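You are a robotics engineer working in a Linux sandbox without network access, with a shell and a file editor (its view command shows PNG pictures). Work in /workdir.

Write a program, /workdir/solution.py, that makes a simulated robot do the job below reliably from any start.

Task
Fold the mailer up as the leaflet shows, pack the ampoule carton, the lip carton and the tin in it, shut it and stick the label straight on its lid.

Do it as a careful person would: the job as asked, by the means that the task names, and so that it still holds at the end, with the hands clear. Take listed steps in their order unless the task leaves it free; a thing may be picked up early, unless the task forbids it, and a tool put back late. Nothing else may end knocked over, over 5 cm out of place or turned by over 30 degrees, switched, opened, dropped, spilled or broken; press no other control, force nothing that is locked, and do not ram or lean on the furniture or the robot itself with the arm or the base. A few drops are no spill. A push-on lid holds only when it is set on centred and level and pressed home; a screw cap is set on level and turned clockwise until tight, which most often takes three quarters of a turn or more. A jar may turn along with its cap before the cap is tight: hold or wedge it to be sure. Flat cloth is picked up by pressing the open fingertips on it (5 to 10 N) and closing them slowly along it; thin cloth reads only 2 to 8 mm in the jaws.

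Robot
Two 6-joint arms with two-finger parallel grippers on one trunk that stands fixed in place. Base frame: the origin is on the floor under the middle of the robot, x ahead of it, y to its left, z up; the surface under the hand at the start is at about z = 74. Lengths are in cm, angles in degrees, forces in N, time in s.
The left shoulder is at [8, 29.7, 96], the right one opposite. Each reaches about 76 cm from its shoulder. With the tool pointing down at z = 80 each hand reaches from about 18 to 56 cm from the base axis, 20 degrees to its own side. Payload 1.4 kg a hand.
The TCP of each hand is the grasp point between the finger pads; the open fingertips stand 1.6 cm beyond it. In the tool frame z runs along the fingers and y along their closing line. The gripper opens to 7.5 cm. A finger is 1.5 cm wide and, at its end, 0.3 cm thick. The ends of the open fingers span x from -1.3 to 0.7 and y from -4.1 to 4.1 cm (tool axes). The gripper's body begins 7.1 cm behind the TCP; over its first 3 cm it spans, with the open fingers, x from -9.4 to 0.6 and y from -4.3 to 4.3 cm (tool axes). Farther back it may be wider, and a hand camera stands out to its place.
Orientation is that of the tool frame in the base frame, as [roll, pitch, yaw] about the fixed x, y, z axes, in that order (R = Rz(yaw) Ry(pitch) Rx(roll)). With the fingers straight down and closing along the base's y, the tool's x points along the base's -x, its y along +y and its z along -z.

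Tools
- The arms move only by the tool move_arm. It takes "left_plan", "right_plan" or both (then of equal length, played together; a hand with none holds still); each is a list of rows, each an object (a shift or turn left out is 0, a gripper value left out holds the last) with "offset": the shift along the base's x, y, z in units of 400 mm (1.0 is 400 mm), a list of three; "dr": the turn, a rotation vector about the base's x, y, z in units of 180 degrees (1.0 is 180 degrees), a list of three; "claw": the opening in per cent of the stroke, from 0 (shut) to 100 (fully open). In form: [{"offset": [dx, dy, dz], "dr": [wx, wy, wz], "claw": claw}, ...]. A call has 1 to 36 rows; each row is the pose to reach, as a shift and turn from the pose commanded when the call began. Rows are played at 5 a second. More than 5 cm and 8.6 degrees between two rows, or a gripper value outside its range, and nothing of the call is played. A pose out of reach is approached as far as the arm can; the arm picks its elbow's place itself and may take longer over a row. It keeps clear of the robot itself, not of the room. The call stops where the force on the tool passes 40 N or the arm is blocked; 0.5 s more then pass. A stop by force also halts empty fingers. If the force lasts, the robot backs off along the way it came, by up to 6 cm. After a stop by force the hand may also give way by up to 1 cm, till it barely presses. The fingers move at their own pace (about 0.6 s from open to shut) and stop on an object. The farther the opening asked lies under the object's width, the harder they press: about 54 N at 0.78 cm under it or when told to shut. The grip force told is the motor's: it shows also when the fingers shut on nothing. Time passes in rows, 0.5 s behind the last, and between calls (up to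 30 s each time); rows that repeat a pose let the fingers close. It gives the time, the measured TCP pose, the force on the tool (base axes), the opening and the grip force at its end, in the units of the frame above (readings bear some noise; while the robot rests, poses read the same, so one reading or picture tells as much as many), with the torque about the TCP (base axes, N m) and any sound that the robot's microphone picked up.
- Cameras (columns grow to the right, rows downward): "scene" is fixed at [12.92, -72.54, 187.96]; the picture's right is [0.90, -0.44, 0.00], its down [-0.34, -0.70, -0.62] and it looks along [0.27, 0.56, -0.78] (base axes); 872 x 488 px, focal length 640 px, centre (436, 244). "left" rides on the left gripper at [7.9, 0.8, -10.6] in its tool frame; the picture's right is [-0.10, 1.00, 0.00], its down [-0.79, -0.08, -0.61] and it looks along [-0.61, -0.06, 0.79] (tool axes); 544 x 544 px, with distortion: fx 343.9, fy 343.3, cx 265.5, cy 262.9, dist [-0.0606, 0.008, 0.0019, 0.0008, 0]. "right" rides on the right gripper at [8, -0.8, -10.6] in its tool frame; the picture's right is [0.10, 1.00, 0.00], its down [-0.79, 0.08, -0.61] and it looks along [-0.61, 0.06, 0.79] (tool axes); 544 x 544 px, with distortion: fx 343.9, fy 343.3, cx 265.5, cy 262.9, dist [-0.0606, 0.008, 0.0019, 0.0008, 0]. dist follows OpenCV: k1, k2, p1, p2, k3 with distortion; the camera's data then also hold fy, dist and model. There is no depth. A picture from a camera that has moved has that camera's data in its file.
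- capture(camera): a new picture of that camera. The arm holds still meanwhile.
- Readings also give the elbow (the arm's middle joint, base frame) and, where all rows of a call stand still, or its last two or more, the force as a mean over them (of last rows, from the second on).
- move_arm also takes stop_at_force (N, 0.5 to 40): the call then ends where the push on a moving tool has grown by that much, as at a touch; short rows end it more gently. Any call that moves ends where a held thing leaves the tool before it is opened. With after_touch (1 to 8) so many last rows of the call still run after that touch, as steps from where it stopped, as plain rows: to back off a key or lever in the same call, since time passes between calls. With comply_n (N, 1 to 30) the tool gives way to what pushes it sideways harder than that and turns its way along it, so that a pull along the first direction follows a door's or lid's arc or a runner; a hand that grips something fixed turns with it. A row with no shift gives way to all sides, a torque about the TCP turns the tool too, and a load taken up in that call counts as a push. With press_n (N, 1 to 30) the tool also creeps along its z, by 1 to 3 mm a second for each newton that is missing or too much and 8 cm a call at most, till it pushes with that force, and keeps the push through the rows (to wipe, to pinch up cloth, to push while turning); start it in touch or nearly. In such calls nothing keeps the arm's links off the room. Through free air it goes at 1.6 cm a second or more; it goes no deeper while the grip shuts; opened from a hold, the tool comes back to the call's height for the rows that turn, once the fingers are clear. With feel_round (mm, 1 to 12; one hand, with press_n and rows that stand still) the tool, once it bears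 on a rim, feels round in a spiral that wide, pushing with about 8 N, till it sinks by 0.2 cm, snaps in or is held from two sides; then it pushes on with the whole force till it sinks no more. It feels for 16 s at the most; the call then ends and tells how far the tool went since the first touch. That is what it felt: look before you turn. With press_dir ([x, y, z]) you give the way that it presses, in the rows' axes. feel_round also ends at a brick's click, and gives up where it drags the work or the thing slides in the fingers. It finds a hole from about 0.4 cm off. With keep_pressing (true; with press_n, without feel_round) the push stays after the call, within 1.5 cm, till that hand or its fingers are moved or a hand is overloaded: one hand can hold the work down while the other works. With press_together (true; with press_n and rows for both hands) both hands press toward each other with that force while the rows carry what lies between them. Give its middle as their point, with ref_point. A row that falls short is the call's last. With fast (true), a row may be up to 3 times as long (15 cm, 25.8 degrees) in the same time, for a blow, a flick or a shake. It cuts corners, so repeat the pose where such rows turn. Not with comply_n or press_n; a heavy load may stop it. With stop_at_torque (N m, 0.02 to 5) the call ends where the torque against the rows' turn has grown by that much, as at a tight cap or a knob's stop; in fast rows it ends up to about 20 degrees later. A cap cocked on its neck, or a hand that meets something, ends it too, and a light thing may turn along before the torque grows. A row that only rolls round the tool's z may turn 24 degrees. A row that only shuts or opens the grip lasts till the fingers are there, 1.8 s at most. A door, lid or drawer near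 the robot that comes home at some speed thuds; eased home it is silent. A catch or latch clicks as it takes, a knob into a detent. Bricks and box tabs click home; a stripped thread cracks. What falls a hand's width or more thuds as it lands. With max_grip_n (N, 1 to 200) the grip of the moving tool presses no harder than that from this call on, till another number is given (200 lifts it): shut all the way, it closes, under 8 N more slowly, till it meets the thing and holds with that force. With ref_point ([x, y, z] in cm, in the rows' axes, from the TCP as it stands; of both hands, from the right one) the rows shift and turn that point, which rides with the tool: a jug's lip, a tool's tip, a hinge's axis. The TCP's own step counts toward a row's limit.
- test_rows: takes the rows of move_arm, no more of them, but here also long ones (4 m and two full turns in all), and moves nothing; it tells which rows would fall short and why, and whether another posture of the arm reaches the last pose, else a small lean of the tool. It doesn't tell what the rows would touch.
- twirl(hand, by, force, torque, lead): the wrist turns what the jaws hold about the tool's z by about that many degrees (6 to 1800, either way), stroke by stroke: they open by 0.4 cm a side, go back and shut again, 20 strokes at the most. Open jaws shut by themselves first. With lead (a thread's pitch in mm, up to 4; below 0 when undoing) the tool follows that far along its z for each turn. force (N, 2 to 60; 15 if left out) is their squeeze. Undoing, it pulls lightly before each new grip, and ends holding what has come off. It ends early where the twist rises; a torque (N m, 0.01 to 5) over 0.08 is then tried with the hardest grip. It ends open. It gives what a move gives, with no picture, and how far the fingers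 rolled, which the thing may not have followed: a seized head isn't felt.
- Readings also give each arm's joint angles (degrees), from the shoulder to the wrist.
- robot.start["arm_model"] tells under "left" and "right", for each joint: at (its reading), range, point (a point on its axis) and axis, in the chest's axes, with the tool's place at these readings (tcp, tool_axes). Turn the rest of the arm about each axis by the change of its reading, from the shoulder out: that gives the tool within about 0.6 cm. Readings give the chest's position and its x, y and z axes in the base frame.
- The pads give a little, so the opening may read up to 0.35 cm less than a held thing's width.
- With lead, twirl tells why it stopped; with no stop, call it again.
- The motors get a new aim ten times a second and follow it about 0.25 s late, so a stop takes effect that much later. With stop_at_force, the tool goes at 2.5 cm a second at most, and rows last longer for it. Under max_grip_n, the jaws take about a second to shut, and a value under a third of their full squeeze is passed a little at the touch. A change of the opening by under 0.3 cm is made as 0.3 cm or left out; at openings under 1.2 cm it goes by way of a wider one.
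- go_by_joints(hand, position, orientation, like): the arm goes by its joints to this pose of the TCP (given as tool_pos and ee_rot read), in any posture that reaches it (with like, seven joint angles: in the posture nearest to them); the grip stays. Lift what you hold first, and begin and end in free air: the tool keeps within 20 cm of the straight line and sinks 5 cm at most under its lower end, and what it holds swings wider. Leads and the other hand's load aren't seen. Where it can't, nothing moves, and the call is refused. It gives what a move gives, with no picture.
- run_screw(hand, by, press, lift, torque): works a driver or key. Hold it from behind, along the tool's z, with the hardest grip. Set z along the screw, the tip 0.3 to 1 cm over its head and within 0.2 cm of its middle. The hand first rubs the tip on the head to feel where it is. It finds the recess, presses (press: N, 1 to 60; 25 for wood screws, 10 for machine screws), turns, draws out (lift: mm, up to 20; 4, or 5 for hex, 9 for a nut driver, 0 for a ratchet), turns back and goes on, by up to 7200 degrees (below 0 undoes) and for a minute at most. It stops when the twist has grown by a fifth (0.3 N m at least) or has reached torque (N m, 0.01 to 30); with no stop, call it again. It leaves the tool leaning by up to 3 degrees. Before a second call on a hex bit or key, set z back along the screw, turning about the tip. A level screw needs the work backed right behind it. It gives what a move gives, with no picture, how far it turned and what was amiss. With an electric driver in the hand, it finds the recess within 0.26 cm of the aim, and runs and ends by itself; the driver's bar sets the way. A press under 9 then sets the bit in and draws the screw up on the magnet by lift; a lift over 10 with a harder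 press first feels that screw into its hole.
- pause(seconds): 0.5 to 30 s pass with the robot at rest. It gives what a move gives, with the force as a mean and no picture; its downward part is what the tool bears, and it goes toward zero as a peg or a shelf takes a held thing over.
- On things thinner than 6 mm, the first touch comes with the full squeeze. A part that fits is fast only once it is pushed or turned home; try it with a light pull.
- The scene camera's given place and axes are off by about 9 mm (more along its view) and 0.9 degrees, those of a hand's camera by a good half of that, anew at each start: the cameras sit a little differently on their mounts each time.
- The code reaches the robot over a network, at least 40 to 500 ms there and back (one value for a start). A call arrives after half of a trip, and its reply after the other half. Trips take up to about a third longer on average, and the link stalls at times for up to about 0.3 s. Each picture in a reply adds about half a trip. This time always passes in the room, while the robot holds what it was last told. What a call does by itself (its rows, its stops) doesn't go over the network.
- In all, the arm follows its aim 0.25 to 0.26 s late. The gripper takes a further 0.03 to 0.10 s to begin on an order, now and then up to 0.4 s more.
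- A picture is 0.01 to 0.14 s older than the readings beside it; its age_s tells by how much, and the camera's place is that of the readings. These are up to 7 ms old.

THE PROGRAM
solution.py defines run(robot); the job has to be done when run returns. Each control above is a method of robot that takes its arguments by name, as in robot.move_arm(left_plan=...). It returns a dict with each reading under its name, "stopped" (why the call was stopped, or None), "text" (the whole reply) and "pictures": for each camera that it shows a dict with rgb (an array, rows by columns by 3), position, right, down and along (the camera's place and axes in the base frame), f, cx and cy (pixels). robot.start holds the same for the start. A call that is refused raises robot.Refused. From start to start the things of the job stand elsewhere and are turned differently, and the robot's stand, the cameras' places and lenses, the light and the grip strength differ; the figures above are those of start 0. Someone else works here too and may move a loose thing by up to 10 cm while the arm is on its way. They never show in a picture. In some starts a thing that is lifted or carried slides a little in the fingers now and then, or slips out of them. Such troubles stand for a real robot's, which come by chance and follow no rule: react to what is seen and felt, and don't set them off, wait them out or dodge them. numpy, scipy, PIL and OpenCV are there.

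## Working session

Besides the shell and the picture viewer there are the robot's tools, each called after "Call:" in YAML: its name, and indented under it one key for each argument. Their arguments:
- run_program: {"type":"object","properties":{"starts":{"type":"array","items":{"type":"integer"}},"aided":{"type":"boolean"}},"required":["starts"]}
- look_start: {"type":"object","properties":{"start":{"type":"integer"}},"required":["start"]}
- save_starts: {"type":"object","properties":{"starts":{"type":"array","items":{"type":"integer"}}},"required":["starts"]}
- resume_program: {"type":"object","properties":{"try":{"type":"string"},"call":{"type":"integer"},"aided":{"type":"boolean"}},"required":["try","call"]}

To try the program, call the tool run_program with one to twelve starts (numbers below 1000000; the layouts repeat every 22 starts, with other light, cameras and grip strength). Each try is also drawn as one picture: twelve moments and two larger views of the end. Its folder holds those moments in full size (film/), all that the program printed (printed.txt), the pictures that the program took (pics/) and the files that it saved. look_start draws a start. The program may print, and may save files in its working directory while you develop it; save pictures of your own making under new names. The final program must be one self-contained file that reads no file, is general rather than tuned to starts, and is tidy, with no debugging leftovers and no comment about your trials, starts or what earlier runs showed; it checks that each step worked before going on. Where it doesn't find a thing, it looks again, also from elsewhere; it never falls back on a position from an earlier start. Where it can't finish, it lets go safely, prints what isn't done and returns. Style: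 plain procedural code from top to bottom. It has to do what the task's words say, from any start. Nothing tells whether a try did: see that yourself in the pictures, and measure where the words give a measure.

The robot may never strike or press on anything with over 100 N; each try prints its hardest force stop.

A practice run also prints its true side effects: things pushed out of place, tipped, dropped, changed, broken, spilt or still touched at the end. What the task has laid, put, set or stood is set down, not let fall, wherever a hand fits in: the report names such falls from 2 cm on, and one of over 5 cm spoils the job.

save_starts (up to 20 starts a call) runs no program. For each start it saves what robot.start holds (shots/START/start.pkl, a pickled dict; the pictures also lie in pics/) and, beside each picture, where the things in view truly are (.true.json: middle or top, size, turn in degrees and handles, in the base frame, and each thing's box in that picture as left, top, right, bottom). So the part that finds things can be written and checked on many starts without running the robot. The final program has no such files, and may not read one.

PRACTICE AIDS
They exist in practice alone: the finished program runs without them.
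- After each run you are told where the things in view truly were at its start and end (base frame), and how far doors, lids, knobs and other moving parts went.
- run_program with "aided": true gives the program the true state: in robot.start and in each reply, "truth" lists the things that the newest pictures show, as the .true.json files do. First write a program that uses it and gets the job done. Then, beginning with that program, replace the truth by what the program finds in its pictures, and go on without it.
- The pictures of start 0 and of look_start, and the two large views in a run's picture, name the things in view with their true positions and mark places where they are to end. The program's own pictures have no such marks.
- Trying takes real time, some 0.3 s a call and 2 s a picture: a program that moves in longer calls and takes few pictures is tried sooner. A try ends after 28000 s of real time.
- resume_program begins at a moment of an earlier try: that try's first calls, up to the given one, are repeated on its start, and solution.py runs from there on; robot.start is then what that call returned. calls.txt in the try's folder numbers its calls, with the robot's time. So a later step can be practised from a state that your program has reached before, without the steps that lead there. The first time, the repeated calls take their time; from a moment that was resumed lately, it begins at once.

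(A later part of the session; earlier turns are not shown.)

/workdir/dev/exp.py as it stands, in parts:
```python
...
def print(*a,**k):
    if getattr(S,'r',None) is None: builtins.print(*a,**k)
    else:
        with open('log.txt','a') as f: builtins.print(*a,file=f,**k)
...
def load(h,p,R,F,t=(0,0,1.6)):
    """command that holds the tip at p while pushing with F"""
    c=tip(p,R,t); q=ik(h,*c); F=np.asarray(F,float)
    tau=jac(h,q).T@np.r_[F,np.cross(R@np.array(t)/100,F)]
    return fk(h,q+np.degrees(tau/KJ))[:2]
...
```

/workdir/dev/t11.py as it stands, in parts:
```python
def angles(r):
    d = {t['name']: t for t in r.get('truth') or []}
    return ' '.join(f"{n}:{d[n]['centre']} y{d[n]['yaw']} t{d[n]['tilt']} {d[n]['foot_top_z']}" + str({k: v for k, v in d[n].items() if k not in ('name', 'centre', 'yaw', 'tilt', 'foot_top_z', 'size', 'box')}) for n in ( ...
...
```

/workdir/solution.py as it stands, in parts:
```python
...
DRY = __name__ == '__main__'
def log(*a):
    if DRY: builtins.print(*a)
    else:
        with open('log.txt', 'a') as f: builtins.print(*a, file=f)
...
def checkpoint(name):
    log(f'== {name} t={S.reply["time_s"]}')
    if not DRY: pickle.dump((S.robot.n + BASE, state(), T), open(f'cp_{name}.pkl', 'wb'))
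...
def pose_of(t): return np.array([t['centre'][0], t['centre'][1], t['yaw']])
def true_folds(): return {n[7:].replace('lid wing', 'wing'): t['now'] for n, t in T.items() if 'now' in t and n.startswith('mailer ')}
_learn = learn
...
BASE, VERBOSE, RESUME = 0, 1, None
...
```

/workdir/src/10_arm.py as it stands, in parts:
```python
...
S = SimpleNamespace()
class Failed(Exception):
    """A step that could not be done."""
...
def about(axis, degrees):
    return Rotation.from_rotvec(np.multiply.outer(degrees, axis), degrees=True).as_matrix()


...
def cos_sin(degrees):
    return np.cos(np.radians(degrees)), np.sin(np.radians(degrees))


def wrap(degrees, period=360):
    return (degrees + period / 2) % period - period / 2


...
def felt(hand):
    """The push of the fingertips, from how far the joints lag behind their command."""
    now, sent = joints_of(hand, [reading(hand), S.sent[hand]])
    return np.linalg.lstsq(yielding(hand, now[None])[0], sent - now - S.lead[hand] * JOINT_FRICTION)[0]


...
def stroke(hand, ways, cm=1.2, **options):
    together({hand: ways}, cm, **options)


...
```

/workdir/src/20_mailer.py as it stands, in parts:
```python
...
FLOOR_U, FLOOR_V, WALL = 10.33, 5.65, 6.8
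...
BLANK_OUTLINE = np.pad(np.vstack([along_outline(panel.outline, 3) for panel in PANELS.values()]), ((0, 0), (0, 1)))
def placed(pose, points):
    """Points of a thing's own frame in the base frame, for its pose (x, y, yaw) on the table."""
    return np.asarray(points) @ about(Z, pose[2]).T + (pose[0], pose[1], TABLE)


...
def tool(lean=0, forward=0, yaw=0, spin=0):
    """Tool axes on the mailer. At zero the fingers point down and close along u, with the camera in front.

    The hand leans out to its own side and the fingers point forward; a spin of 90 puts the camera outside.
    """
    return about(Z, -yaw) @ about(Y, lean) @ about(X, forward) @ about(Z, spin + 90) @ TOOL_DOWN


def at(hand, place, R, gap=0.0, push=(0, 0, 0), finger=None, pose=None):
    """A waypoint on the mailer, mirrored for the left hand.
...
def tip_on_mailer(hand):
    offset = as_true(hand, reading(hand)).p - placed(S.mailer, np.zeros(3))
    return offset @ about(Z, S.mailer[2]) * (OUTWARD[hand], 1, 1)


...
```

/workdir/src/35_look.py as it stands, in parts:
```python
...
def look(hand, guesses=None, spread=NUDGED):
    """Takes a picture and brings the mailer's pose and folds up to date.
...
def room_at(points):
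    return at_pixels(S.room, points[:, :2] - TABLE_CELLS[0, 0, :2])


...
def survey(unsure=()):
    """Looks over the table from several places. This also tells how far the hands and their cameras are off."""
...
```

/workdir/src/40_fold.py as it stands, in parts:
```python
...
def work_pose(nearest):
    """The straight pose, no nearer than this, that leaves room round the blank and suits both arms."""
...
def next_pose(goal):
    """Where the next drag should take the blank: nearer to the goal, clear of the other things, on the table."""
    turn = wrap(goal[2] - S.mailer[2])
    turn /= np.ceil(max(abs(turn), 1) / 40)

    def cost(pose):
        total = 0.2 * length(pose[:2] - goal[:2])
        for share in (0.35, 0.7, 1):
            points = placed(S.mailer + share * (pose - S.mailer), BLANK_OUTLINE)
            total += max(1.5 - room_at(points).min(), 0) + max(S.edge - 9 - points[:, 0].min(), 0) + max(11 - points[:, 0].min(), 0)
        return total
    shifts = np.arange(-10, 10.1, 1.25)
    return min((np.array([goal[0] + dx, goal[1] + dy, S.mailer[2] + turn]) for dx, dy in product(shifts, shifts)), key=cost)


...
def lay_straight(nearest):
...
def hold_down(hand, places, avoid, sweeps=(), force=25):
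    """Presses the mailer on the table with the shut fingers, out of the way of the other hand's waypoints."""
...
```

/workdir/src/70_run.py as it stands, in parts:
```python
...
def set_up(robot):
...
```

```bash
cd /workdir; for r in 047 048 049 050 051 052; do echo "--- $r"; grep -E -B5 -A2 'click' runs/${r}_start1/log.txt | cut -c1-190 | sed -E 's/ (fw|lbe|lfe|rbe|rfe|bw):-?[0-9]+//g' | head -24; done
```

```text
--- 047
down 16 1.2 1.1 3.9 [0.9, -0.2, 11.7] [ 9.65 -1.41  0.46] (89.9, 69.4, 109.0) [9.51 0.63]
#269 cap l 37.7,-7.3,-90 t0 liw:109 low:90 lwT:69 rwT:9
open 1.5 0.0 [-0.3, 0.7, -2.7] [ 9.59 -0.71  1.42] (89.9, 69.4, 109.0) [9.51 0.63]
grip 12 0.88 20.7 [0.8, 0.7, -0.3] [ 9.65 -0.47  3.28] (90.0, 69.4, 110.7) [9.7  0.63]
down 13.0 0 0.88 19.9 [0.8, -0.5, 14.3] [ 9.73 -0.75  2.94] (90.0, 69.7, 110.4) [9.7  0.63]
   TEXT  ['heard: click, click'] [-1.4, 1.0, 26.3] [-0.3, 0.1, 9.3]
down 26 0.5 0.9 21.7 [-1.4, 1.0, 26.3] [10.19 -1.3   2.01] (90.0, 83.4, 97.0) [9.7  0.47]
down 26 1.2 0.92 22.4 [-0.3, 1.4, 29.1] [10.16 -1.28  1.83] (90.0, 83.5, 96.9) [9.7  0.47]
--- 048
#254 seat_tabs l tip 10.0 -1.5 0.1 err 0.1 -1.5 -2.1 F -3 2 24 g1.14 | 37.8,-7.0,-91 t0 liw:108 low:90 lwT:70 rwT:9
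#255 seat_tabs l tip 9.9 -0.8 0.7 err 0.0 -0.8 -1.5 F -3 1 -2 g0.88 | 37.7,-6.9,-91 t0 liw:106 low:90 lwT:74 rwT:9
#256 seat_tabs l tip 9.6 0.2 2.2 err -0.1 0.2 -0.0 F -0 -0 -2 g1.58 | 37.8,-6.8,-91 t0 liw:104 low:90 lwT:75 rwT:9
#257 seat_tabs l tip 9.7 0.2 3.0 err 0.1 0.2 -0.1 F 1 1 -3 g1.98 | 37.8,-6.8,-91 t0 liw:104 low:90 lwT:76 rwT:9
#258 seat_tabs l tip 9.8 0.2 3.2 err 0.1 0.2 0.1 F 1 1 -0 g0.9 | 37.8,-6.9,-91 t0 liw:104 low:90 lwT:76 rwT:9
   TEXT  ['heard: click, click'] [-0.4, -0.7, 27.2] [-0.4, 0.3, 1.0]
#259 seat_tabs l tip 10.3 -0.6 1.6 err 0.4 -0.6 -0.6 F -1 -0 27 g0.94 | 37.8,-6.9,-91 t0 liw:98 low:90 lwT:82 rwT:9
#260 seat_tabs l tip 9.9 0.2 2.3 err 0.0 0.2 0.1 F -1 -1 7 g0.9 | 37.8,-6.9,-91 t0 liw:98 low:90 lwT:82 rwT:9
--- 049
--- 050
#251 seat_tabs l tip 9.6 0.1 2.9 err -0.4 0.1 0.6 F 1 -1 10 g0.86 | 37.8,-7.2,-91 t0 liw:109 low:90 lwT:71 rwT:9
#252 seat_tabs l tip 9.9 -0.5 0.6 err 0.2 -0.5 -0.7 F 2 -1 5 g2.44 | 37.8,-7.2,-91 t0 liw:107 low:90 lwT:70 rwT:9
#253 seat_tabs l tip 9.5 -0.3 0.7 err -0.2 -0.3 -0.6 F 0 -0 4 g0.84 | 37.9,-7.2,-91 t0 liw:111 low:90 lwT:69 rwT:9
#254 seat_tabs l tip 9.6 -0.0 3.2 err -0.2 -0.0 0.1 F 0 1 -2 g1.44 | 38.0,-7.2,-92 t0 liw:107 low:90 lwT:70 rwT:9
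#255 seat_tabs l tip 9.6 -0.0 3.2 err -0.1 -0.0 0.1 F -0 0 -0 g0.9 | 38.0,-7.2,-92 t0 liw:111 low:90 lwT:69 rwT:9
   TEXT stopped in row 7 (left hand): the force on the tool passed its limit at 40  ['heard: click, click'] [0.5, -1.3, 0.7] [-0.7, 0.6, 1.9]
#256 seat_tabs l tip 9.6 -0.5 1.2 err -0.4 -0.5 -1.1 F -1 1 1 g0.92 | 38.1,-7.1,-91 t0 liw:95 low:90 lwT:85 rwT:9
--- 051
#249 seat_tabs l tip 9.6 0.0 3.1 err -0.2 0.0 -0.2 F 1 -0 -2 g1.52 | 38.1,-7.4,-91 t0 liw:109 low:90 lwT:69 rwT:9
#250 seat_tabs l tip 9.5 0.2 3.2 err -0.3 0.2 -0.1 F -1 1 0 g0.96 | 38.1,-7.3,-91 t0 liw:110 low:90 lwT:69 rwT:9
grasp 7.7
#251 seat_tabs l tip 9.5 -0.1 2.8 err -0.4 -0.1 -0.5 F -3 1 13 g0.98 | 38.1,-7.3,-91 t0 liw:110 low:90 lwT:69 rwT:9
#252 seat_tabs l tip 9.6 -0.3 2.4 err -0.4 -0.3 -0.9 F -2 2 13 g1.0 | 38.1,-7.3,-91 t0 liw:105 low:90 lwT:75 rwT:9
   TEXT  ['heard: click, click'] [1.9, -3.3, 12.0] [-4.8, -3.3, 15.2]
#253 seat_tabs l tip 9.6 -0.6 1.5 err -0.4 -0.6 -1.8 F -3 2 12 g0.96 | 38.1,-7.3,-91 t0 liw:100 low:90 lwT:81 rwT:9
#254 seat_tabs l tip 9.5 -0.3 1.7 err -0.5 -0.3 -0.2 F 2 -3 4 g0.86 | 38.1,-7.3,-91 t0 liw:99 low:90 lwT:81 rwT:9
--- 052
#245 roll_side l tip 8.2 -0.1 4.2 err -0.4 0.6 0.6 F 3 -3 4 g3.64 | 37.9,-7.1,-91 t0 liw:41 low:90 lwT:97 rwT:9
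#246 seat_tabs l tip 9.6 -0.0 1.3 err -0.4 -0.0 -0.1 F -6 4 2 g0.84 | 37.9,-7.2,-91 t0 liw:111 low:90 lwT:69 rwT:9
#247 seat_tabs l tip 9.5 0.0 3.3 err -0.2 0.0 -0.0 F 1 0 -2 g1.48 | 37.9,-7.1,-91 t0 liw:106 low:90 lwT:70 rwT:9
#248 seat_tabs l tip 9.5 -0.0 3.3 err -0.2 -0.0 0.0 F -1 1 -1 g0.92 | 37.9,-7.2,-91 t0 liw:110 low:90 lwT:70 rwT:9
grasp 7.4
   TEXT  ['heard: click, click'] [0.5, -4.0, 11.0] [-1.0, 0.5, 9.9]
#249 seat_tabs l tip 9.7 -0.2 2.9 err -0.3 -0.2 -0.4 F -4 1 11 g0.94 | 37.9,-7.2,-91 t0 liw:100 low:90 lwT:80 rwT:9
#250 seat_tabs l tip 9.7 -0.1 3.0 err -0.3 -0.1 -0.2 F -6 3 5 g0.86 | 37.9,-7.2,-91 t0 liw:100 low:90 lwT:81 rwT:9
--
#257 roll_side r tip 8.0 0.2 4.2 err -0.6 0.9 0.7 F 2 -3 2 g3.64 | 37.9,-6.9,-91 t0 liw:99 low:90 lwT:81 riw:40 row:90 rwT:98
#258 seat_tabs r tip 9.4 -0.2 1.2 err -0.6 -0.2 -0.2 F -5 4 0 g0.84 | 37.9,-6.8,-91 t0 liw:99 low:90 lwT:81 riw:104 row:90 rwT:76
#259 seat_tabs r tip 9.5 0.2 3.4 err -0.2 0.2 0.1 F 0 0 -3 g1.52 | 37.9,-6.8,-91 t0 liw:99 low:90 lwT:81 riw:101 row:90 rwT:78
#260 seat_tabs r tip 9.3 0.2 3.5 err -0.4 0.2 0.2 F -1 1 0 g0.92 | 37.9,-6.8,-91 t0 liw:99 low:90 lwT:81 riw:101 row:90 rwT:79
grasp 11.0
   TEXT  ['heard: click, click'] [2.0, -3.1, 5.4] [0.3, 4.1, 11.8]
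#261 seat_tabs r tip 9.4 -0.1 3.1 err -0.5 -0.1 -0.2 F -4 0 12 g0.92 | 37.8,-6.8,-92 t0 liw:99 low:90 lwT:81 riw:100 row:90 rwT:80
#262 seat_tabs r tip 9.4 0.0 3.2 err -0.6 0.0 -0.2 F -3 1 3 g0.88 | 37.8,-6.8,-92 t0 liw:99 low:90 lwT:81 riw:100 row:90 rwT:80
```

```bash
cd /workdir; sed -n 1,275p runs/066_start9/log.txt | cut -c1-170 | grep -v true_up | sed -n 10,215p | sed -E 's/ \| [0-9.]+,/ | /' | awk 'NR<=95'
```

```text
   fit r ok sh 0.77 st 0.00 n717 cam 0.2 0.9 M 34.5 1.0 -98 (d 1.7 0.1 1.3)
   fit l ok sh 0.73 st 0.04 n554 cam 0.3 0.9 M 34.1 1.3 -98 (d 1.3 0.4 1.1)
   fit r ok sh 0.78 st 0.00 n442 cam 0.2 0.6 M 33.8 1.3 -99 (d 1.0 0.4 0.4)
== survey t=18.7
== 012_fold_front_wall t=18.7
#16 drag l tip 8.1 -2.0 2.4 err 0.1 -0.0 0.4 F -0 1 4 g0.0 | 0.9,-99 t0 
#16 drag r tip 7.8 0.7 2.1 err -0.2 -0.3 0.1 F -1 0 2 g0.0 | 0.9,-99 t0 
#17 drag l tip 4.8 1.5 1.0 err -0.1 0.7 0.5 F 0 -1 -4 g0.0 | -1.0,-93 t0 
#17 drag r tip 10.1 5.6 0.7 err -0.4 -0.6 0.2 F -2 1 -2 g0.0 | -1.0,-93 t0 
#18 drag l tip 5.0 1.1 10.2 err 0.0 0.3 0.7 F 1 -1 -4 g0.0 | -1.0,-93 t0 
#18 drag r tip 10.1 5.8 9.7 err -0.3 -0.3 0.2 F 1 -1 -2 g0.0 | -1.0,-93 t0 
#22 cap l 35.4,-1.0,-93 t0 
#23 cap r 35.4,-1.0,-93 t0 
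   fit r ok sh 0.70 st 0.01 n928 cam 0.0 0.2 M 36.5 -0.8 -93 (d 1.1 0.2 -0.3)
   fit l ok sh 0.72 st 0.01 n749 cam 0.0 0.2 M 36.5 -0.7 -93 (d 1.1 0.3 0.0)
#26 cap l 35.4,-1.0,-93 t0 
   fit l ok sh 0.54 st 0.00 n656 cam 0.3 0.3 M 36.6 -1.2 -93 (d 1.2 -0.2 -0.2)
#27 hold_down l tip 0.9 3.9 2.0 err -0.1 0.1 -0.3 F 1 -3 3 g0.0 | -1.0,-93 t0 
#28 hold_down l tip 1.2 3.8 -0.0 err 0.2 0.0 -0.4 F 0 -3 19 g0.0 | -1.1,-93 t0 
#29 fold_front_wall l tip 1.2 3.6 0.0 err 0.2 -0.2 -0.4 F 0 1 19 g0.0 | -1.1,-93 t0 
#30 fold_front_wall r tip 5.7 -11.2 9.5 err 0.0 -0.2 -0.1 F -3 1 -1 g5.99 | -1.1,-93 t0 
#31 cap r 35.4,-1.1,-93 t0 
   fit r ok sh 0.58 st 0.02 n757 cam 0.1 0.2 M 37.1 -0.7 -93 (d 1.7 0.4 -0.1)
#32 pry_front_wall r tip 5.8 -11.1 0.8 err 0.2 -0.1 0.2 F 1 0 14 g5.96 | -1.1,-93 t0 
#33 pry_front_wall r tip 5.4 -9.6 0.8 err -0.2 0.1 0.0 F 2 -8 8 g6.03 | -1.1,-93 t0 
floor 0.18 edge 0.10
#34 pry_front_wall r tip 5.4 -9.4 0.8 err -0.3 0.3 -0.1 F -6 -3 -4 g6.07 | -1.1,-93 t0 fw:3
#35 pry_front_wall r tip 6.3 -9.3 0.9 err 0.5 0.4 -0.2 F -3 -4 -2 g6.07 | -1.1,-93 t0 
#36 pry_front_wall r tip 4.9 -9.5 0.8 err 0.5 0.3 -0.2 F 4 -13 6 g6.07 | -1.1,-93 t0 
#37 pry_front_wall r tip 3.4 -5.9 3.9 err -1.1 3.9 2.2 F 0 -2 -4 g5.37 | -1.1,-93 t0 
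#38 pry_front_wall r tip 3.3 -5.2 6.2 err -1.4 4.4 3.1 F 3 -1 -1 g4.77 | -1.1,-93 t0 
#39 pry_front_wall r tip 2.9 -4.8 7.3 err -1.9 4.4 3.1 F 1 1 -3 g4.18 | -1.1,-93 t0 
#40 pry_front_wall r tip 3.1 -4.5 8.0 err -1.8 4.0 2.9 F 4 -2 -2 g3.55 | -1.1,-93 t0 
#41 pry_front_wall r tip 3.5 -4.0 8.0 err -1.5 3.6 2.2 F 3 -1 0 g2.96 | -1.1,-93 t0 
#42 pry_front_wall r tip 3.9 -3.3 8.1 err -1.1 3.3 1.8 F 3 -1 1 g2.37 | -1.1,-93 t0 
#43 pry_front_wall r tip 5.0 -12.7 9.2 err -0.0 0.0 0.0 F -3 2 -1 g0.0 | -1.1,-93 t0 
#44 cap r 35.4,-1.1,-93 t0 
   fit r ok sh 0.67 st 0.01 n493 cam 0.1 0.2 M 37.1 -0.4 -93 (d 1.7 0.7 0.3) fw:1/0
#45 fold_front_wall r tip 5.8 -11.2 9.5 err 0.1 -0.2 -0.1 F 5 -3 1 g6.03 | -1.1,-93 t0 
#46 cap r 35.4,-1.1,-93 t0 
   fit r ok sh 0.59 st 0.02 n862 cam 0.0 0.2 M 37.1 -0.6 -93 (d 1.7 0.5 0.2)
#47 pry_front_wall r tip 5.6 -11.5 0.8 err -0.0 -0.5 0.2 F 1 0 12 g5.99 | -1.1,-93 t0 
#48 pry_front_wall r tip 4.9 -9.4 0.8 err -0.7 0.2 0.0 F 2 -8 5 g6.1 | -1.0,-93 t0 
floor 0.20 edge -0.03
#49 pry_front_wall r tip 4.9 -9.3 1.0 err -0.7 0.3 0.1 F -7 -3 -5 g6.1 | -1.0,-93 t0 fw:4
#50 pry_front_wall r tip 5.4 -5.7 2.9 err -0.3 3.9 1.8 F -2 1 0 g6.03 | -1.0,-93 t0 
#51 pry_front_wall r tip 3.9 -4.5 2.4 err -0.5 5.0 1.3 F 3 -4 2 g6.03 | -1.0,-93 t0 
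#52 pry_front_wall r tip 2.8 -4.2 4.9 err -1.8 5.4 3.2 F -2 2 -1 g5.44 | -1.0,-93 t0 
#53 pry_front_wall r tip 3.1 -4.9 6.3 err -1.6 4.6 3.3 F -3 4 -3 g4.85 | -1.0,-93 t0 
#54 pry_front_wall r tip 3.1 -4.8 7.2 err -1.7 4.3 3.0 F 1 1 -3 g4.25 | -1.0,-93 t0 
#55 pry_front_wall r tip 3.2 -4.4 8.0 err -1.7 4.0 2.9 F 1 -0 -1 g3.63 | -1.0,-93 t0 
#56 pry_front_wall r tip 3.6 -3.9 8.2 err -1.3 3.6 2.3 F 3 -1 1 g3.03 | -1.0,-93 t0 
#57 pry_front_wall r tip 3.9 -3.4 8.2 err -1.1 3.1 1.9 F 4 -1 -0 g2.44 | -1.0,-93 t0 
#58 pry_front_wall r tip 4.9 -12.8 9.1 err -0.1 -0.1 0.0 F -2 3 -0 g0.0 | -1.0,-93 t0 
#59 cap r 35.4,-1.0,-93 t0 
   fit r ok sh 0.67 st 0.01 n476 cam 0.0 0.1 M 37.1 -0.4 -93 (d 1.7 0.6 0.4) fw:-0/-0
#60 fold_front_wall r tip 5.8 -11.2 9.4 err 0.1 -0.1 -0.2 F 5 -2 0 g6.03 | -1.0,-93 t0 
#61 cap r 35.4,-1.0,-93 t0 
   fit r ok sh 0.58 st 0.02 n928 cam 0.0 0.1 M 37.1 -0.6 -93 (d 1.7 0.4 0.2)
#62 pry_front_wall r tip 5.6 -11.4 0.8 err 0.0 -0.3 0.2 F -2 1 11 g5.99 | -1.1,-93 t0 
#63 pry_front_wall r tip 4.9 -9.4 0.8 err -0.7 0.2 0.0 F 2 -9 6 g6.07 | -1.0,-93 t0 
floor 0.20 edge -0.01
#64 pry_front_wall r tip 4.9 -9.3 0.9 err -0.7 0.3 -0.0 F -6 -5 -2 g6.1 | -1.0,-93 t0 fw:3
#65 pry_front_wall r tip 6.1 -9.2 1.0 err 0.4 0.3 -0.1 F -3 -4 1 g6.07 | -1.0,-93 t0 
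#66 pry_front_wall r tip 4.8 -9.4 0.9 err 0.4 0.2 -0.1 F 5 -13 7 g6.1 | -1.0,-93 t0 
#67 pry_front_wall r tip 4.8 -9.7 1.5 err 0.3 -0.0 -0.2 F -1 -2 -3 g5.44 | -1.0,-93 t0 fw:5
#68 pry_front_wall r tip 5.0 -9.8 3.0 err 0.3 -0.2 -0.1 F -0 -3 -5 g4.88 | -1.0,-93 t1 fw:14
#69 pry_front_wall r tip 5.2 -9.5 4.1 err 0.4 -0.5 -0.1 F 4 -9 -4 g4.22 | -1.1,-92 t2 bw:2 fw:23
#70 pry_front_wall r tip 5.3 -8.7 5.2 err 0.4 -0.3 0.1 F 3 -8 -3 g3.66 | -1.1,-92 t0 fw:41
#71 pry_front_wall r tip 5.1 -6.5 6.4 err 0.1 1.0 0.6 F 5 -5 -0 g3.03 | -1.1,-92 t0 fw:65
#72 pry_front_wall r tip 5.1 -5.7 6.7 err 0.1 0.8 0.4 F 4 -4 -2 g2.44 | -1.1,-92 t0 fw:76
#73 pry_front_wall r tip 5.0 -12.9 9.2 err -0.0 -0.1 0.1 F -2 2 -1 g0.0 | -1.1,-92 t0 fw:37
#74 cap r 35.6,-1.1,-92 t0 fw:37
   fit r ok sh 0.74 st 0.01 n432 cam 0.0 0.1 M 37.3 -0.4 -92 (d 1.7 0.7 0.4) fw:37/37
#75 fold_front_wall r tip 6.5 -10.2 3.9 err -0.0 0.4 0.3 F -0 -2 -3 g0.0 | -1.1,-92 t0 fw:50
#76 fold_front_wall r tip 6.5 -8.4 5.1 err -0.0 0.4 0.3 F 1 -4 -3 g0.0 | -1.1,-92 t0 fw:67
#77 fold_front_wall r tip 6.5 -6.3 5.6 err 0.0 0.8 0.0 F 4 -8 -2 g0.0 | -1.1,-92 t0 fw:85
#78 fold_front_wall r tip 6.5 -4.6 5.6 err -0.0 0.5 -0.1 F 2 -7 -0 g0.0 | -1.1,-92 t0 fw:102
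#79 fold_front_wall r tip 6.5 -2.6 5.0 err -0.0 0.6 -0.2 F 2 -6 2 g0.0 | -1.1,-92 t0 fw:124
#80 fold_front_wall r tip 6.5 -1.6 4.1 err 0.0 0.1 -0.0 F 2 -9 6 g0.0 | -1.1,-92 t0 fw:138 lfe:-6 rfe:-6
#81 fold_front_wall r tip 6.5 -1.0 3.4 err 0.0 -0.5 0.9 F 3 -8 16 g0.0 | -1.1,-92 t0 fw:147 lfe:-26 rfe:-26
#82 fold_front_wall r tip 6.6 -0.5 2.1 err 0.1 -0.4 1.1 F 2 -5 20 g0.0 | -1.1,-92 t0 fw:161 lfe:-76 rfe:-76
#83 fold_front_wall r tip 6.7 -0.5 2.1 err 0.2 -0.4 1.0 F 1 -6 26 g0.0 | -1.1,-92 t0 fw:162 lfe:-79 rfe:-79
#84 fold_front_wall r tip 6.4 -8.7 7.5 err -0.1 0.1 0.0 F -2 3 -1 g0.0 | -1.1,-92 t0 fw:89 lfe:-40 rfe:-40
#85 cap r 35.6,-1.1,-92 t0 fw:89 lfe:-40 rfe:-40
   fit r ok sh 0.55 st 0.01 n829 cam 0.0 0.1 M 37.4 -0.5 -92 (d 1.8 0.6 0.0) fw:89/89 lfe:-38/-40 rfe:-39/-40
== 086_fold_front_ear_right t=136.6
#89 cap l 35.6,-1.1,-92 t0 fw:89 lfe:-40 rfe:-40
   fit l ok sh 0.72 st 0.01 n491 cam 0.0 0.2 M 37.0 -1.2 -92 (d 1.4 -0.1 0.4)
#90 hold_front_wall l tip 3.9 -6.1 4.2 err 0.4 -0.2 -0.3 F 1 1 2 g3.0 | -1.1,-92 t0 fw:89 lfe:-40 rfe:-40
#91 pinch l tip 3.9 -6.1 4.2 err 0.4 -0.2 -0.3 F 0 0 2 g0.26 | -1.1,-92 t0 fw:86 lfe:-40 rfe:-40
#92 hold_front_wall l tip 4.2 -6.2 4.1 err 0.7 -0.3 -0.4 F 3 -1 15 g0.26 | -1.1,-92 t0 fw:86 lfe:-40 rfe:-40
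#93 cap r 35.5,-1.1,-92 t0 fw:86 lfe:-40 rfe:-40
   fit r ok sh 0.68 st 0.02 n544 cam 0.0 0.2 M 36.8 -0.9 -91 (d 1.3 0.2 0.7)
   TEXT stopped in row 4 (right hand): the force on the tool passed its limit at 40 [] [0.5, -0.2, 0.5] [-0.9, -1.4, 1.9]
```

```bash
cd /workdir; ls runs/066_start9/film runs/066_start9/pics | tr '\n' ' '; python3 -c "
from PIL import Image
import glob
for f in sorted(glob.glob('runs/066_start9/film/*')): print(f, Image.open(f).size)
"
```

```text
runs/066_start9/film: 00_0s.png 01_25s.png 02_50s.png 03_81s.png 04_103s.png 05_129s.png 06_163s.png 07_204s.png 08_255s.png 09_337s.png 10_421s.png 11_517s.png  runs/066_start9/pics: 000_left.json 000_left.png 000_right.json 000_right.png 000_scene.json 000_scene.png 003_left.json 003_left.png 004_right.json 004_right.png 008_left.json 008_left.png 009_right.json 009_right.png 014_left.json 014_left.png 015_right.json 015_right.png 029_left.json 029_left.png 030_right.json 030_right.png 034_left.json 034_left.png 040_right.json 040_right.png 056_right.json 056_right.png 058_right.json 058_right.png 074_right.json 074_right.png 077_right.json 077_right.png 093_right.json 093_right.png 106_right.json 106_right.png 111_left.json 111_left.png 116_right.json 116_right.png 125_left.json 125_left.png 126_right.json 126_right.png 129_left.json 129_left.png 130_right.json 130_right.png 134_left.json 134_left.png 135_right.json 135_right.png 139_left.json 139_left.png 143_right.json 143_right.png 160_right.json 160_right.png 167_right.json 167_right.png 171_left.json 171_left.png 187_left.json 187_left.png 194_right.json 194_right.png 199_left.json 199_left.png 204_left.json 204_left.png 210_left.json 210_left.png 214_left.json 214_left.png 219_right.json 219_right.png 223_left.json 223_left.png 228_left.json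 228_left.png 233_left.json 233_left.png 237_left.json 237_left.png 242_right.json 242_right.png 247_right.json 247_right.png 252_right.json 252_right.png 257_left.json 257_left.png 261_right.json 261_right.png 269_left.json 269_left.png 270_right.json 270_right.png 274_left.json 274_left.png 275_right.json 275_right.png 279_left.json 279_left.png 280_right.json 280_right.png 283_left.json 283_left.png 288_right.json 288_right.png 296_right.json 296_right.png 304_left.json 304_left.png runs/066_start9/film/00_0s.png (640, 400)
runs/066_start9/film/01_25s.png (640, 400)
runs/066_start9/film/02_50s.png (640, 400)
runs/066_start9/film/03_81s.png (640, 400)
runs/066_start9/film/04_103s.png (640, 400)
runs/066_start9/film/05_129s.png (640, 400)
runs/066_start9/film/06_163s.png (640, 400)
runs/066_start9/film/07_204s.png (640, 400)
runs/066_start9/film/08_255s.png (640, 400)
runs/066_start9/film/09_337s.png (640, 400)
runs/066_start9/film/10_421s.png (640, 400)
runs/066_start9/film/11_517s.png (640, 400)
```

```bash
cd /workdir; python3 -c "
from PIL import Image
a=Image.open('runs/066_start9/film/10_421s.png').convert('RGB'); b=Image.open('runs/066_start9/film/07_204s.png').convert('RGB')
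c=Image.new('RGB',(1280,400)); c.paste(a,(0,0)); c.paste(b,(640,0)); c=c.resize((1600,500),Image.LANCZOS); c.save('v/a.png')"
```

```text
(no output)
```

View /workdir/v/a.png

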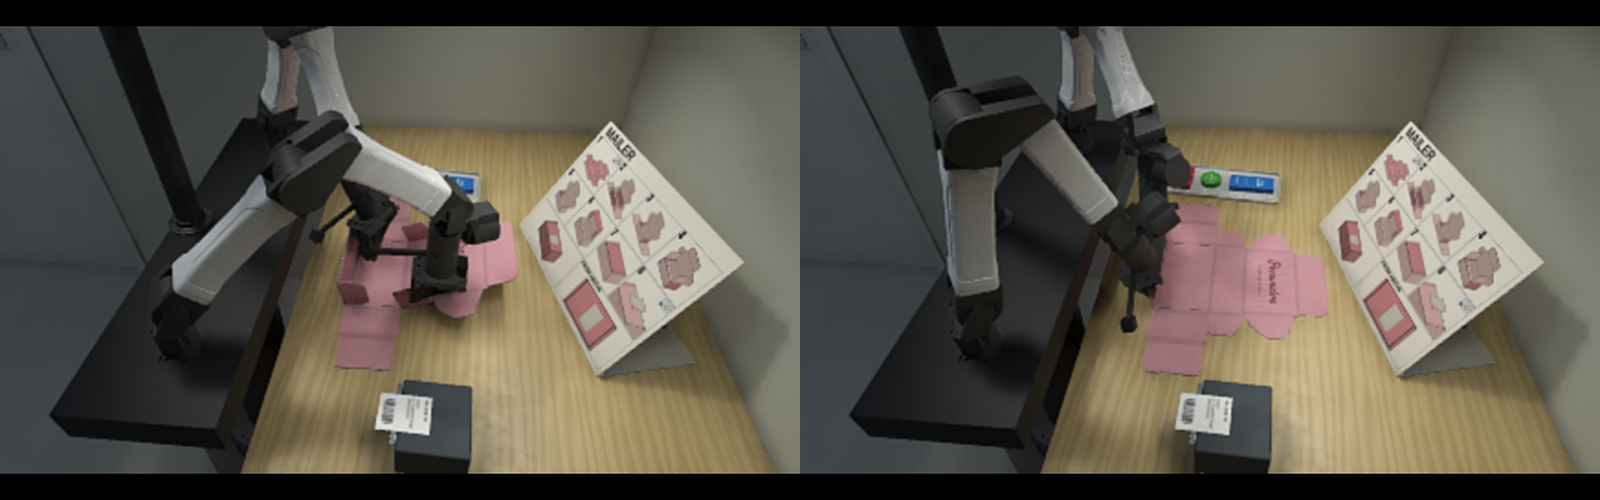

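```bash
cd /workdir; python3 - <<'E'
import json
for k in range(22):
    T={t['name']:t for c in ('scene','left','right') for t in json.load(open(f'shots/{k}/pics/000_{c}.true.json'))['things']}
    def p(n):
        t=T.get(n); return '%5.1f %5.1f %4.0f'%(t['centre'][0],t['centre'][1],t['yaw']) if t else '   -     -    - '
    print(k, 'edge %.0f'%(T['label']['centre'][0]-24.5), '| M',p('mailer'),'| L',p('label'),'| tray',p('goods tray'),'| tin',p('tin'), [n for n in T if not n.startswith('mailer')] if k==0 else '')
E
```

```text
0 edge 26 | M  41.0   0.2  -74 | L  50.7 -33.2 -111 | tray  52.0  38.5  -90 | tin  48.8  38.5  -90 ['ampoule carton', 'lip carton', 'tin', 'label', 'label feeder', 'goods tray']
1 edge 22 | M  40.7  -3.7  -99 | L  47.0 -42.6  -90 | tray  47.0  28.5  -90 | tin  43.8  28.5  -90 
2 edge 17 | M  33.9  -6.2  -92 | L  41.7 -43.3  -69 | tray    -     -    -  | tin  38.8  28.5  -90 
3 edge 17 | M  33.4  -3.6  -97 | L  41.6 -39.6  -84 | tray  39.3  30.9   90 | tin  42.5  31.0   90 
4 edge 23 | M  38.0   5.7  -65 | L  47.1 -34.2  -70 | tray  47.3  38.9  -92 | tin  44.1  39.0  -92 
5 edge 27 | M  44.5  -6.1  -65 | L  51.3 -42.8  -88 | tray  51.7  28.7  -90 | tin  48.5  28.7  -90 
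6 edge 32 | M  49.0 -19.3  -46 | L  56.7 -49.5  -88 | tray    -     -    -  | tin  55.5  17.3  -83 
7 edge 27 | M  46.5   5.7 -103 | L  51.3 -34.9  -87 | tray  52.0  38.5  -90 | tin  48.8  38.5  -90 
8 edge 17 | M  34.8   1.2 -107 | L  41.4 -33.4  -70 | tray  42.5  38.3  -85 | tin  39.3  38.0  -85 
9 edge 18 | M  32.8   0.9  -99 | L  42.1 -36.4  -92 | tray    -     -    -  | tin  38.4  33.3  -95 
10 edge 17 | M  41.5  10.0  138 | L  41.8 -27.6  -81 | tray  42.2  43.2  -87 | tin  39.0  43.0  -87 
11 edge 23 | M  47.5   4.0  141 | L  47.3 -34.1  -83 | tray  41.2  38.0  147 | tin  42.9  40.7  147 
12 edge 31 | M  47.5   3.6  -51 | L  55.8 -28.7  -79 | tray    -     -    -  | tin  47.6  40.3  -95 
13 edge 22 | M  39.2  -7.3  -85 | L  46.1 -43.4  -93 | tray    -     -    -  | tin  43.4  29.2  -90 
14 edge 18 | M  34.9  -8.5 -114 | L  42.3 -46.7 -100 | tray  42.0  23.5  -90 | tin  38.8  23.5  -90 
15 edge 16 | M  39.1  -0.8 -144 | L  41.0 -38.1  -79 | tray  42.0  33.5  -90 | tin  38.8  33.5  -90 
16 edge 21 | M  41.1  -0.4  -86 | L  45.7 -34.3  -93 | tray  45.2  33.6   88 | tin  48.4  33.5   88 
17 edge 23 | M  39.3  -9.8  -70 | L  47.2 -43.5 -115 | tray    -     -    -  | tin  44.8  28.7  -87 
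18 edge 22 | M  38.3   7.3  -58 | L  47.0 -36.0  -71 | tray  43.9  39.8   98 | tin  47.1  40.2   98 
19 edge 22 | M  38.8   5.8 -109 | L  46.3 -35.6  -87 | tray    -     -    -  | tin  43.4  38.4  -70 
20 edge 21 | M  47.5   1.1    9 | L  45.9 -29.1  -95 | tray  47.0  43.5  -90 | tin  43.8  43.5  -90 
21 edge 32 | M  47.3   1.8  -95 | L  56.9 -31.7  -93 | tray    -     -    -  | tin  53.8  38.5  -90 
```

```bash
cd /workdir; cat > dev/lay.py <<'E'
def run(robot):
    set_up(robot)
    try:
        survey()
        _drag = drag
        def spy(target):
            log('drag', S.mailer, '->', target, 'room %.1f' % room_at(placed(target, BLANK_OUTLINE)).min()); _drag(target)
        globals()['drag'] = spy
        log('edge', S.edge, 'goal', work_pose(S.edge + 15.3))
        lay_straight(S.edge + 15.3)
    except Failed as e: log('FAILED', e)
E
time dev/mk dev/lay.py -d 6 11 10 20 12 21 2>&1 | cut -c1-220
```

```text
--- start 6
edge 32.7 goal [ 48. -21. -90.]
drag [ 49.  -19.3 -46. ] -> [ 45.5 -18.5 -68. ] room 1.7
drag [ 45.5 -18.5 -68. ] -> [ 46.75 -18.5  -90.  ] room 1.7
drag [ 46.75 -18.5  -90.  ] -> [ 46.75 -21.   -90.  ] room 1.5
drag [ 46.75 -21.   -90.  ] -> [ 46.75 -21.   -90.  ] room 1.5
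drag [ 46.75 -21.   -90.  ] -> [ 46.75 -21.   -90.  ] room 1.5
drag [ 46.75 -21.   -90.  ] -> [ 46.75 -21.   -90.  ] room 1.5
drag [ 46.75 -21.   -90.  ] -> [ 46.75 -21.   -90.  ] room 1.5
drag [ 46.75 -21.   -90.  ] -> [ 46.75 -21.   -90.  ] room 1.5
drag [ 46.75 -21.   -90.  ] -> [ 46.75 -21.   -90.  ] room 1.5
FAILED the blank could not be laid straight
PRINT dry ok 176.0 s 69 calls 24 looks
--- start 11
edge 23.299999999999997 goal [ 38.6  -9.5 -90. ]
drag [  47.5    4.  -219. ] -> [  38.6    -4.5  -186.75] room -0.5
drag [  38.6    -4.5  -186.75] -> [  39.85    0.5  -154.5 ] room -0.9
drag [  39.85    0.5  -154.5 ] -> [  34.85   -0.75 -122.25] room 3.1
drag [  34.85   -0.75 -122.25] -> [ 37.35  -8.25 -90.  ] room 0.9
drag [ 37.35  -8.25 -90.  ] -> [ 36.1  -9.5 -90. ] room 1.5
drag [ 36.1  -9.5 -90. ] -> [ 36.1  -9.5 -90. ] room 1.5
drag [ 36.1  -9.5 -90. ] -> [ 36.1  -9.5 -90. ] room 1.5
drag [ 36.1  -9.5 -90. ] -> [ 36.1  -9.5 -90. ] room 1.5
drag [ 36.1  -9.5 -90. ] -> [ 36.1  -9.5 -90. ] room 1.5
FAILED the blank could not be laid straight
PRINT dry ok 167.0 s 69 calls 24 looks
--- start 10
edge 17.799999999999997 goal [ 36.1   6.  -90. ]
drag [  41.5   10.  -222. ] -> [  36.1     9.75 -189.  ] room 1.5
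drag [  36.1     9.75 -189.  ] -> [  36.1   11.  -156. ] room 2.3
  choose drag r {'lean': 15, 'forward': 0, 'yaw': 0} cost 5.8 margin 42 q3 94 strain 8 room 0.3 (0.3s) cloud 8.9 ball 22 row 10/16 at [-15.  29.   8.] table 7.8 beam 0.3 arm 14.4
drag [  36.1   11.  -156. ] -> [  36.1    6.  -123. ] room 2.5
drag [  36.1    6.  -123. ] -> [ 36.1   6.  -90. ] room 2.5
PRINT dry ok 86.6 s 34 calls 14 looks
--- start 20
edge 21.9 goal [ 38.2   7.  -90. ]
drag [47.5  1.1  9. ] -> [ 38.2    5.75 -24.  ] room 1.5
drag [ 38.2    5.75 -24.  ] -> [ 38.2   7.  -57. ] room 5.5
drag [ 38.2   7.  -57. ] -> [ 38.2   7.  -90. ] room 4.5
PRINT dry ok 74.0 s 27 calls 12 looks
--- start 12
edge 31.799999999999997 goal [ 47.1   4.  -90. ]
drag [ 47.5   3.6 -51. ] -> [ 47.1   4.  -90. ] room 2.3
PRINT dry ok 40.2 s 13 calls 8 looks
--- start 21
edge 32.9 goal [ 48.2   2.  -90. ]
drag [ 47.3   1.8 -95. ] -> [ 48.2   2.  -90. ] room 3.1
PRINT dry ok 37.6 s 13 calls 8 looks
real	0m8.689s
user	0m8.700s
sys	0m0.441s
```

```bash
cd /workdir; python3 -c "
from PIL import Image
c=Image.new('RGB',(872*2,488*3))
for i,k in enumerate((6,11,10,20,12,2)):
    c.paste(Image.open(f'shots/{k}/pics/000_scene.png').convert('RGB'),(872*(i%2),488*(i//2)))
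c.resize((1400,1175)).save('v/a.png')"
```

```text
(no output)
```

View /workdir/v/a.png

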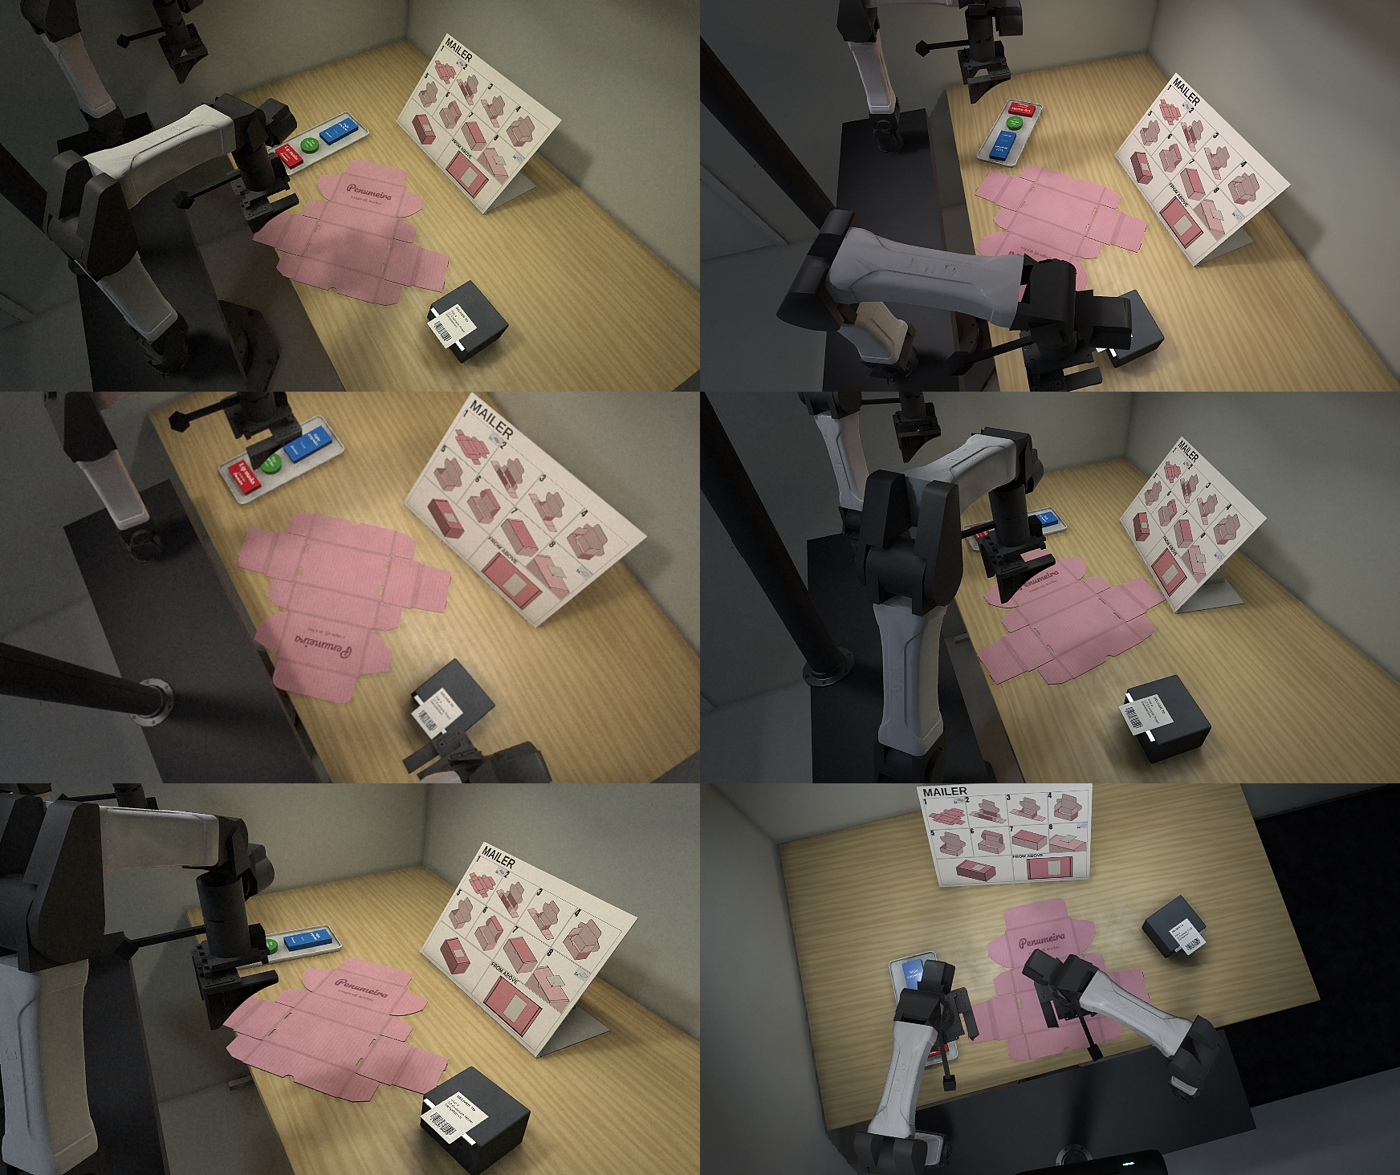

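```bash
cd /workdir; cp -r src old/src_ctx8; python3 - <<'E'
import re
p='src/40_fold.py'; s=open(p).read()
s=s.replace("""    turn = wrap(goal[2] - S.mailer[2])
    turn /= np.ceil(max(abs(turn), 1) / 40)
""","""    turn = wrap(goal[2] - S.mailer[2])
    if abs(turn) <= 40:
        return np.r_[goal[:2], S.mailer[2] + turn]
    turn /= np.ceil(abs(turn) / 40)
""")
open(p,'w').write(s)
E
cat > dev/pry.py <<'E'
def pw(radius, z, inward=0.0, down=0.0, lean=-3, yaw=12, forward=11, gap=7.4):
    R = about(Z, -yaw) @ about(X, forward) @ tool(lean, spin=90)
    place = (5 + 0.55 * (1 - cos_sin(lean)[0]) * np.sign(lean), -FLOOR_V - radius, z + 0.5 * abs(R[2, 0]))
    return at('right', place, R, gap, inward * Y - down * Z, finger=-Y)
# (z, N, down, lean, yaw, forward)
VAR = {
 'B': [(0, 7.5, 3, -3, 14, 8), (0, 7.5, 2, 22, 14, 8), (0, 7.5, 1, 22, 0, 21), (0, 5, 1, 22, 0, 21)],
 'C': [(0, 7.5, 3, 0, 14, 8), (0.6, 8, 0, 0, 14, 8), (0.2, 8, 0, 28, 16, 8), (0.1, 8, 0, 28, 0, 21), (0, 5, 1, 28, 0, 21)],
 'D': [(0, 7.5, 3, 0, 22, 3), (0.1, 9, 0, 28, 22, 3), (0.1, 9, 0, 28, 0, 21), (0, 5, 1, 28, 0, 21)],
 'E': [(0, 7.5, 3, 3, -14, 8), (0.1, 8, 0, -20, -14, 8), (0.1, 8, 0, -20, 0, 21), (0, 5, 1, -20, 0, 21)],
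 'F': [(0, 7.5, 3, -3, 6, 18), (0.1, 8, 0, 28, 18, 18), (0.1, 8, 0, 28, 0, 21), (0, 5, 1, 28, 0, 21)],
 'G': [(0, 7.5, 3, 0, 0, 2), (0.8, 8, 0, 0, 0, 2), (0.8, 8, 0, 0, 0, 21), (0, 5, 1, 0, 0, 21)],
}
def fw(): return '%5.1f' % true_folds()['front wall']
def run(robot):
    global VERBOSE
    set_up(robot)
    try:
        survey(); log('edge', S.edge, 'goal', work_pose(S.edge + 15.3))
        lay_straight(S.edge + 15.3); checkpoint('laid')
        path = [pw(8.3, 9), pw(8.3, 0), pw(6.8, 0, 7.5, 0, 28, 0, 21), pw(6.8, 0, 7.5, 0, -20, 0, 21)]
        hold_down('left', [(-1, 3.8), (0, 3.8), (1, 3.8)], path, [{'front wall': 90}], 18)
        stroke('left', [S.aim['left']._replace(push=S.aim['left'].push - 4 * X)])
        look('right'); checkpoint('held'); VERBOSE = 0
        floor = None
        for stepwise in (True, False):
            for name, rows in VAR.items():
                post = rows[0][3:]
                try:
                    stroke('right', [pw(8.1, 1.0, 0, 0, *post), pw(8.1, 0.1, 0, 0, *post), pw(8.1, 0, 0, 6, *post)], cm=1.2)
                    floor = tip_on_mailer('right')[2] - 3.7 * cos_sin(post[2])[1]
                    stroke('right', [pw(8.1, floor, 2, 4, *post), pw(6.9, floor, 9, 4, *post), pw(6.9, floor, 7.5, 4, *post)], cm=0.6)
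                    edge = np.clip(3.7 * cos_sin(post[2])[0] * cos_sin(post[1])[0] - tip_on_mailer('right')[1] - FLOOR_V - WALL, -0.8, 0.8)
                    ways = [pw(WALL + edge, floor + z, *rest) for z, *rest in rows[1:]]
                    out = []
                    for part in [[w] for w in ways] if stepwise else [ways]:
                        stroke('right', part, settle=0); out.append(fw() + '(%.1f)' % felt('right')[0])
                    log(name, 'floor %.2f edge %.2f' % (floor, edge), *out, 'in %.1f' % (tip_on_mailer('right')[1] + FLOOR_V + WALL - 3.45), angles(S.reply))
                    stroke('right', [pw(8.1, 1.0, 0, 0, *rows[-1][3:])], settle=0)
                    if true_folds()['front wall'] > 1.5: log('rest', fw())
                except Failed as e: log(name, 'FAILED', e); stroke('right', [pw(8.1, 2.0)])
                if true_folds()['front wall'] > 8: raise Failed('bent')
        checkpoint('end')
    except Failed as e: log('FAILED', e)
E
python3 - <<'E'
s=open('/workdir/dev/aid.py').read()
s=s.replace("def true_folds(): return {n[7:].replace('lid wing', 'wing'): t['now'] for n, t in T.items() if 'now' in t and n.startswith('mailer ')}","def true_folds(): return {**({'front wall': 0} if DRY else {}), **{n[7:].replace('lid wing', 'wing'): t['now'] for n, t in T.items() if 'now' in t and n.startswith('mailer ')}}")
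open('/workdir/dev/aid.py','w').write(s)
E
dev/mk dev/pry.py -d 6 11 10 20 2 2>&1 | cut -c1-200 | grep -v '^[A-G] floor'
```

```text
--- start 6
edge 32.7 goal [ 48. -21. -90.]
== laid t=56.8
  choose hold_down l {'place': (1, 3.8), 'lean': 40, 'forward': 10, 'yaw': 25} cost 204.3 margin 15 q3 37 strain 23 room -4.4 (0.5s) cloud 1.7 ball 34 row 4/8 at [-5. -6.  7.] table 4.8 beam 14.8 arm 
  TRAVEL left arrive room -2.9 margin 15 cloud 18.8 ball 43 row 14/26 at [-30.  -3.   2.] table 13.9 beam 18.0 arm -1.9
== held t=70.6
== end t=180.2
PRINT dry ok 180.2 s 86 calls 12 looks
--- start 11
edge 23.299999999999997 goal [ 38.6  -9.5 -90. ]
== laid t=91.0
== held t=103.4
== end t=211.0
PRINT dry ok 211.0 s 100 calls 16 looks
--- start 10
edge 17.799999999999997 goal [ 36.1   6.  -90. ]
  choose drag r {'lean': 15, 'forward': 0, 'yaw': 0} cost 5.8 margin 42 q3 94 strain 8 room 0.3 (0.2s) cloud 8.9 ball 22 row 10/16 at [-15.  29.   8.] table 7.8 beam 0.3 arm 14.4
== laid t=86.6
== held t=99.2
== end t=206.4
PRINT dry ok 206.4 s 100 calls 16 looks
--- start 20
edge 21.9 goal [ 38.2   7.  -90. ]
== laid t=74.0
== held t=86.6
== end t=193.8
PRINT dry ok 193.8 s 93 calls 14 looks
--- start 2
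edge 17.700000000000003 goal [ 36.  -8. -90.]
== laid t=37.6
== held t=50.2
== end t=157.8
PRINT dry ok 157.8 s 79 calls 10 looks
```

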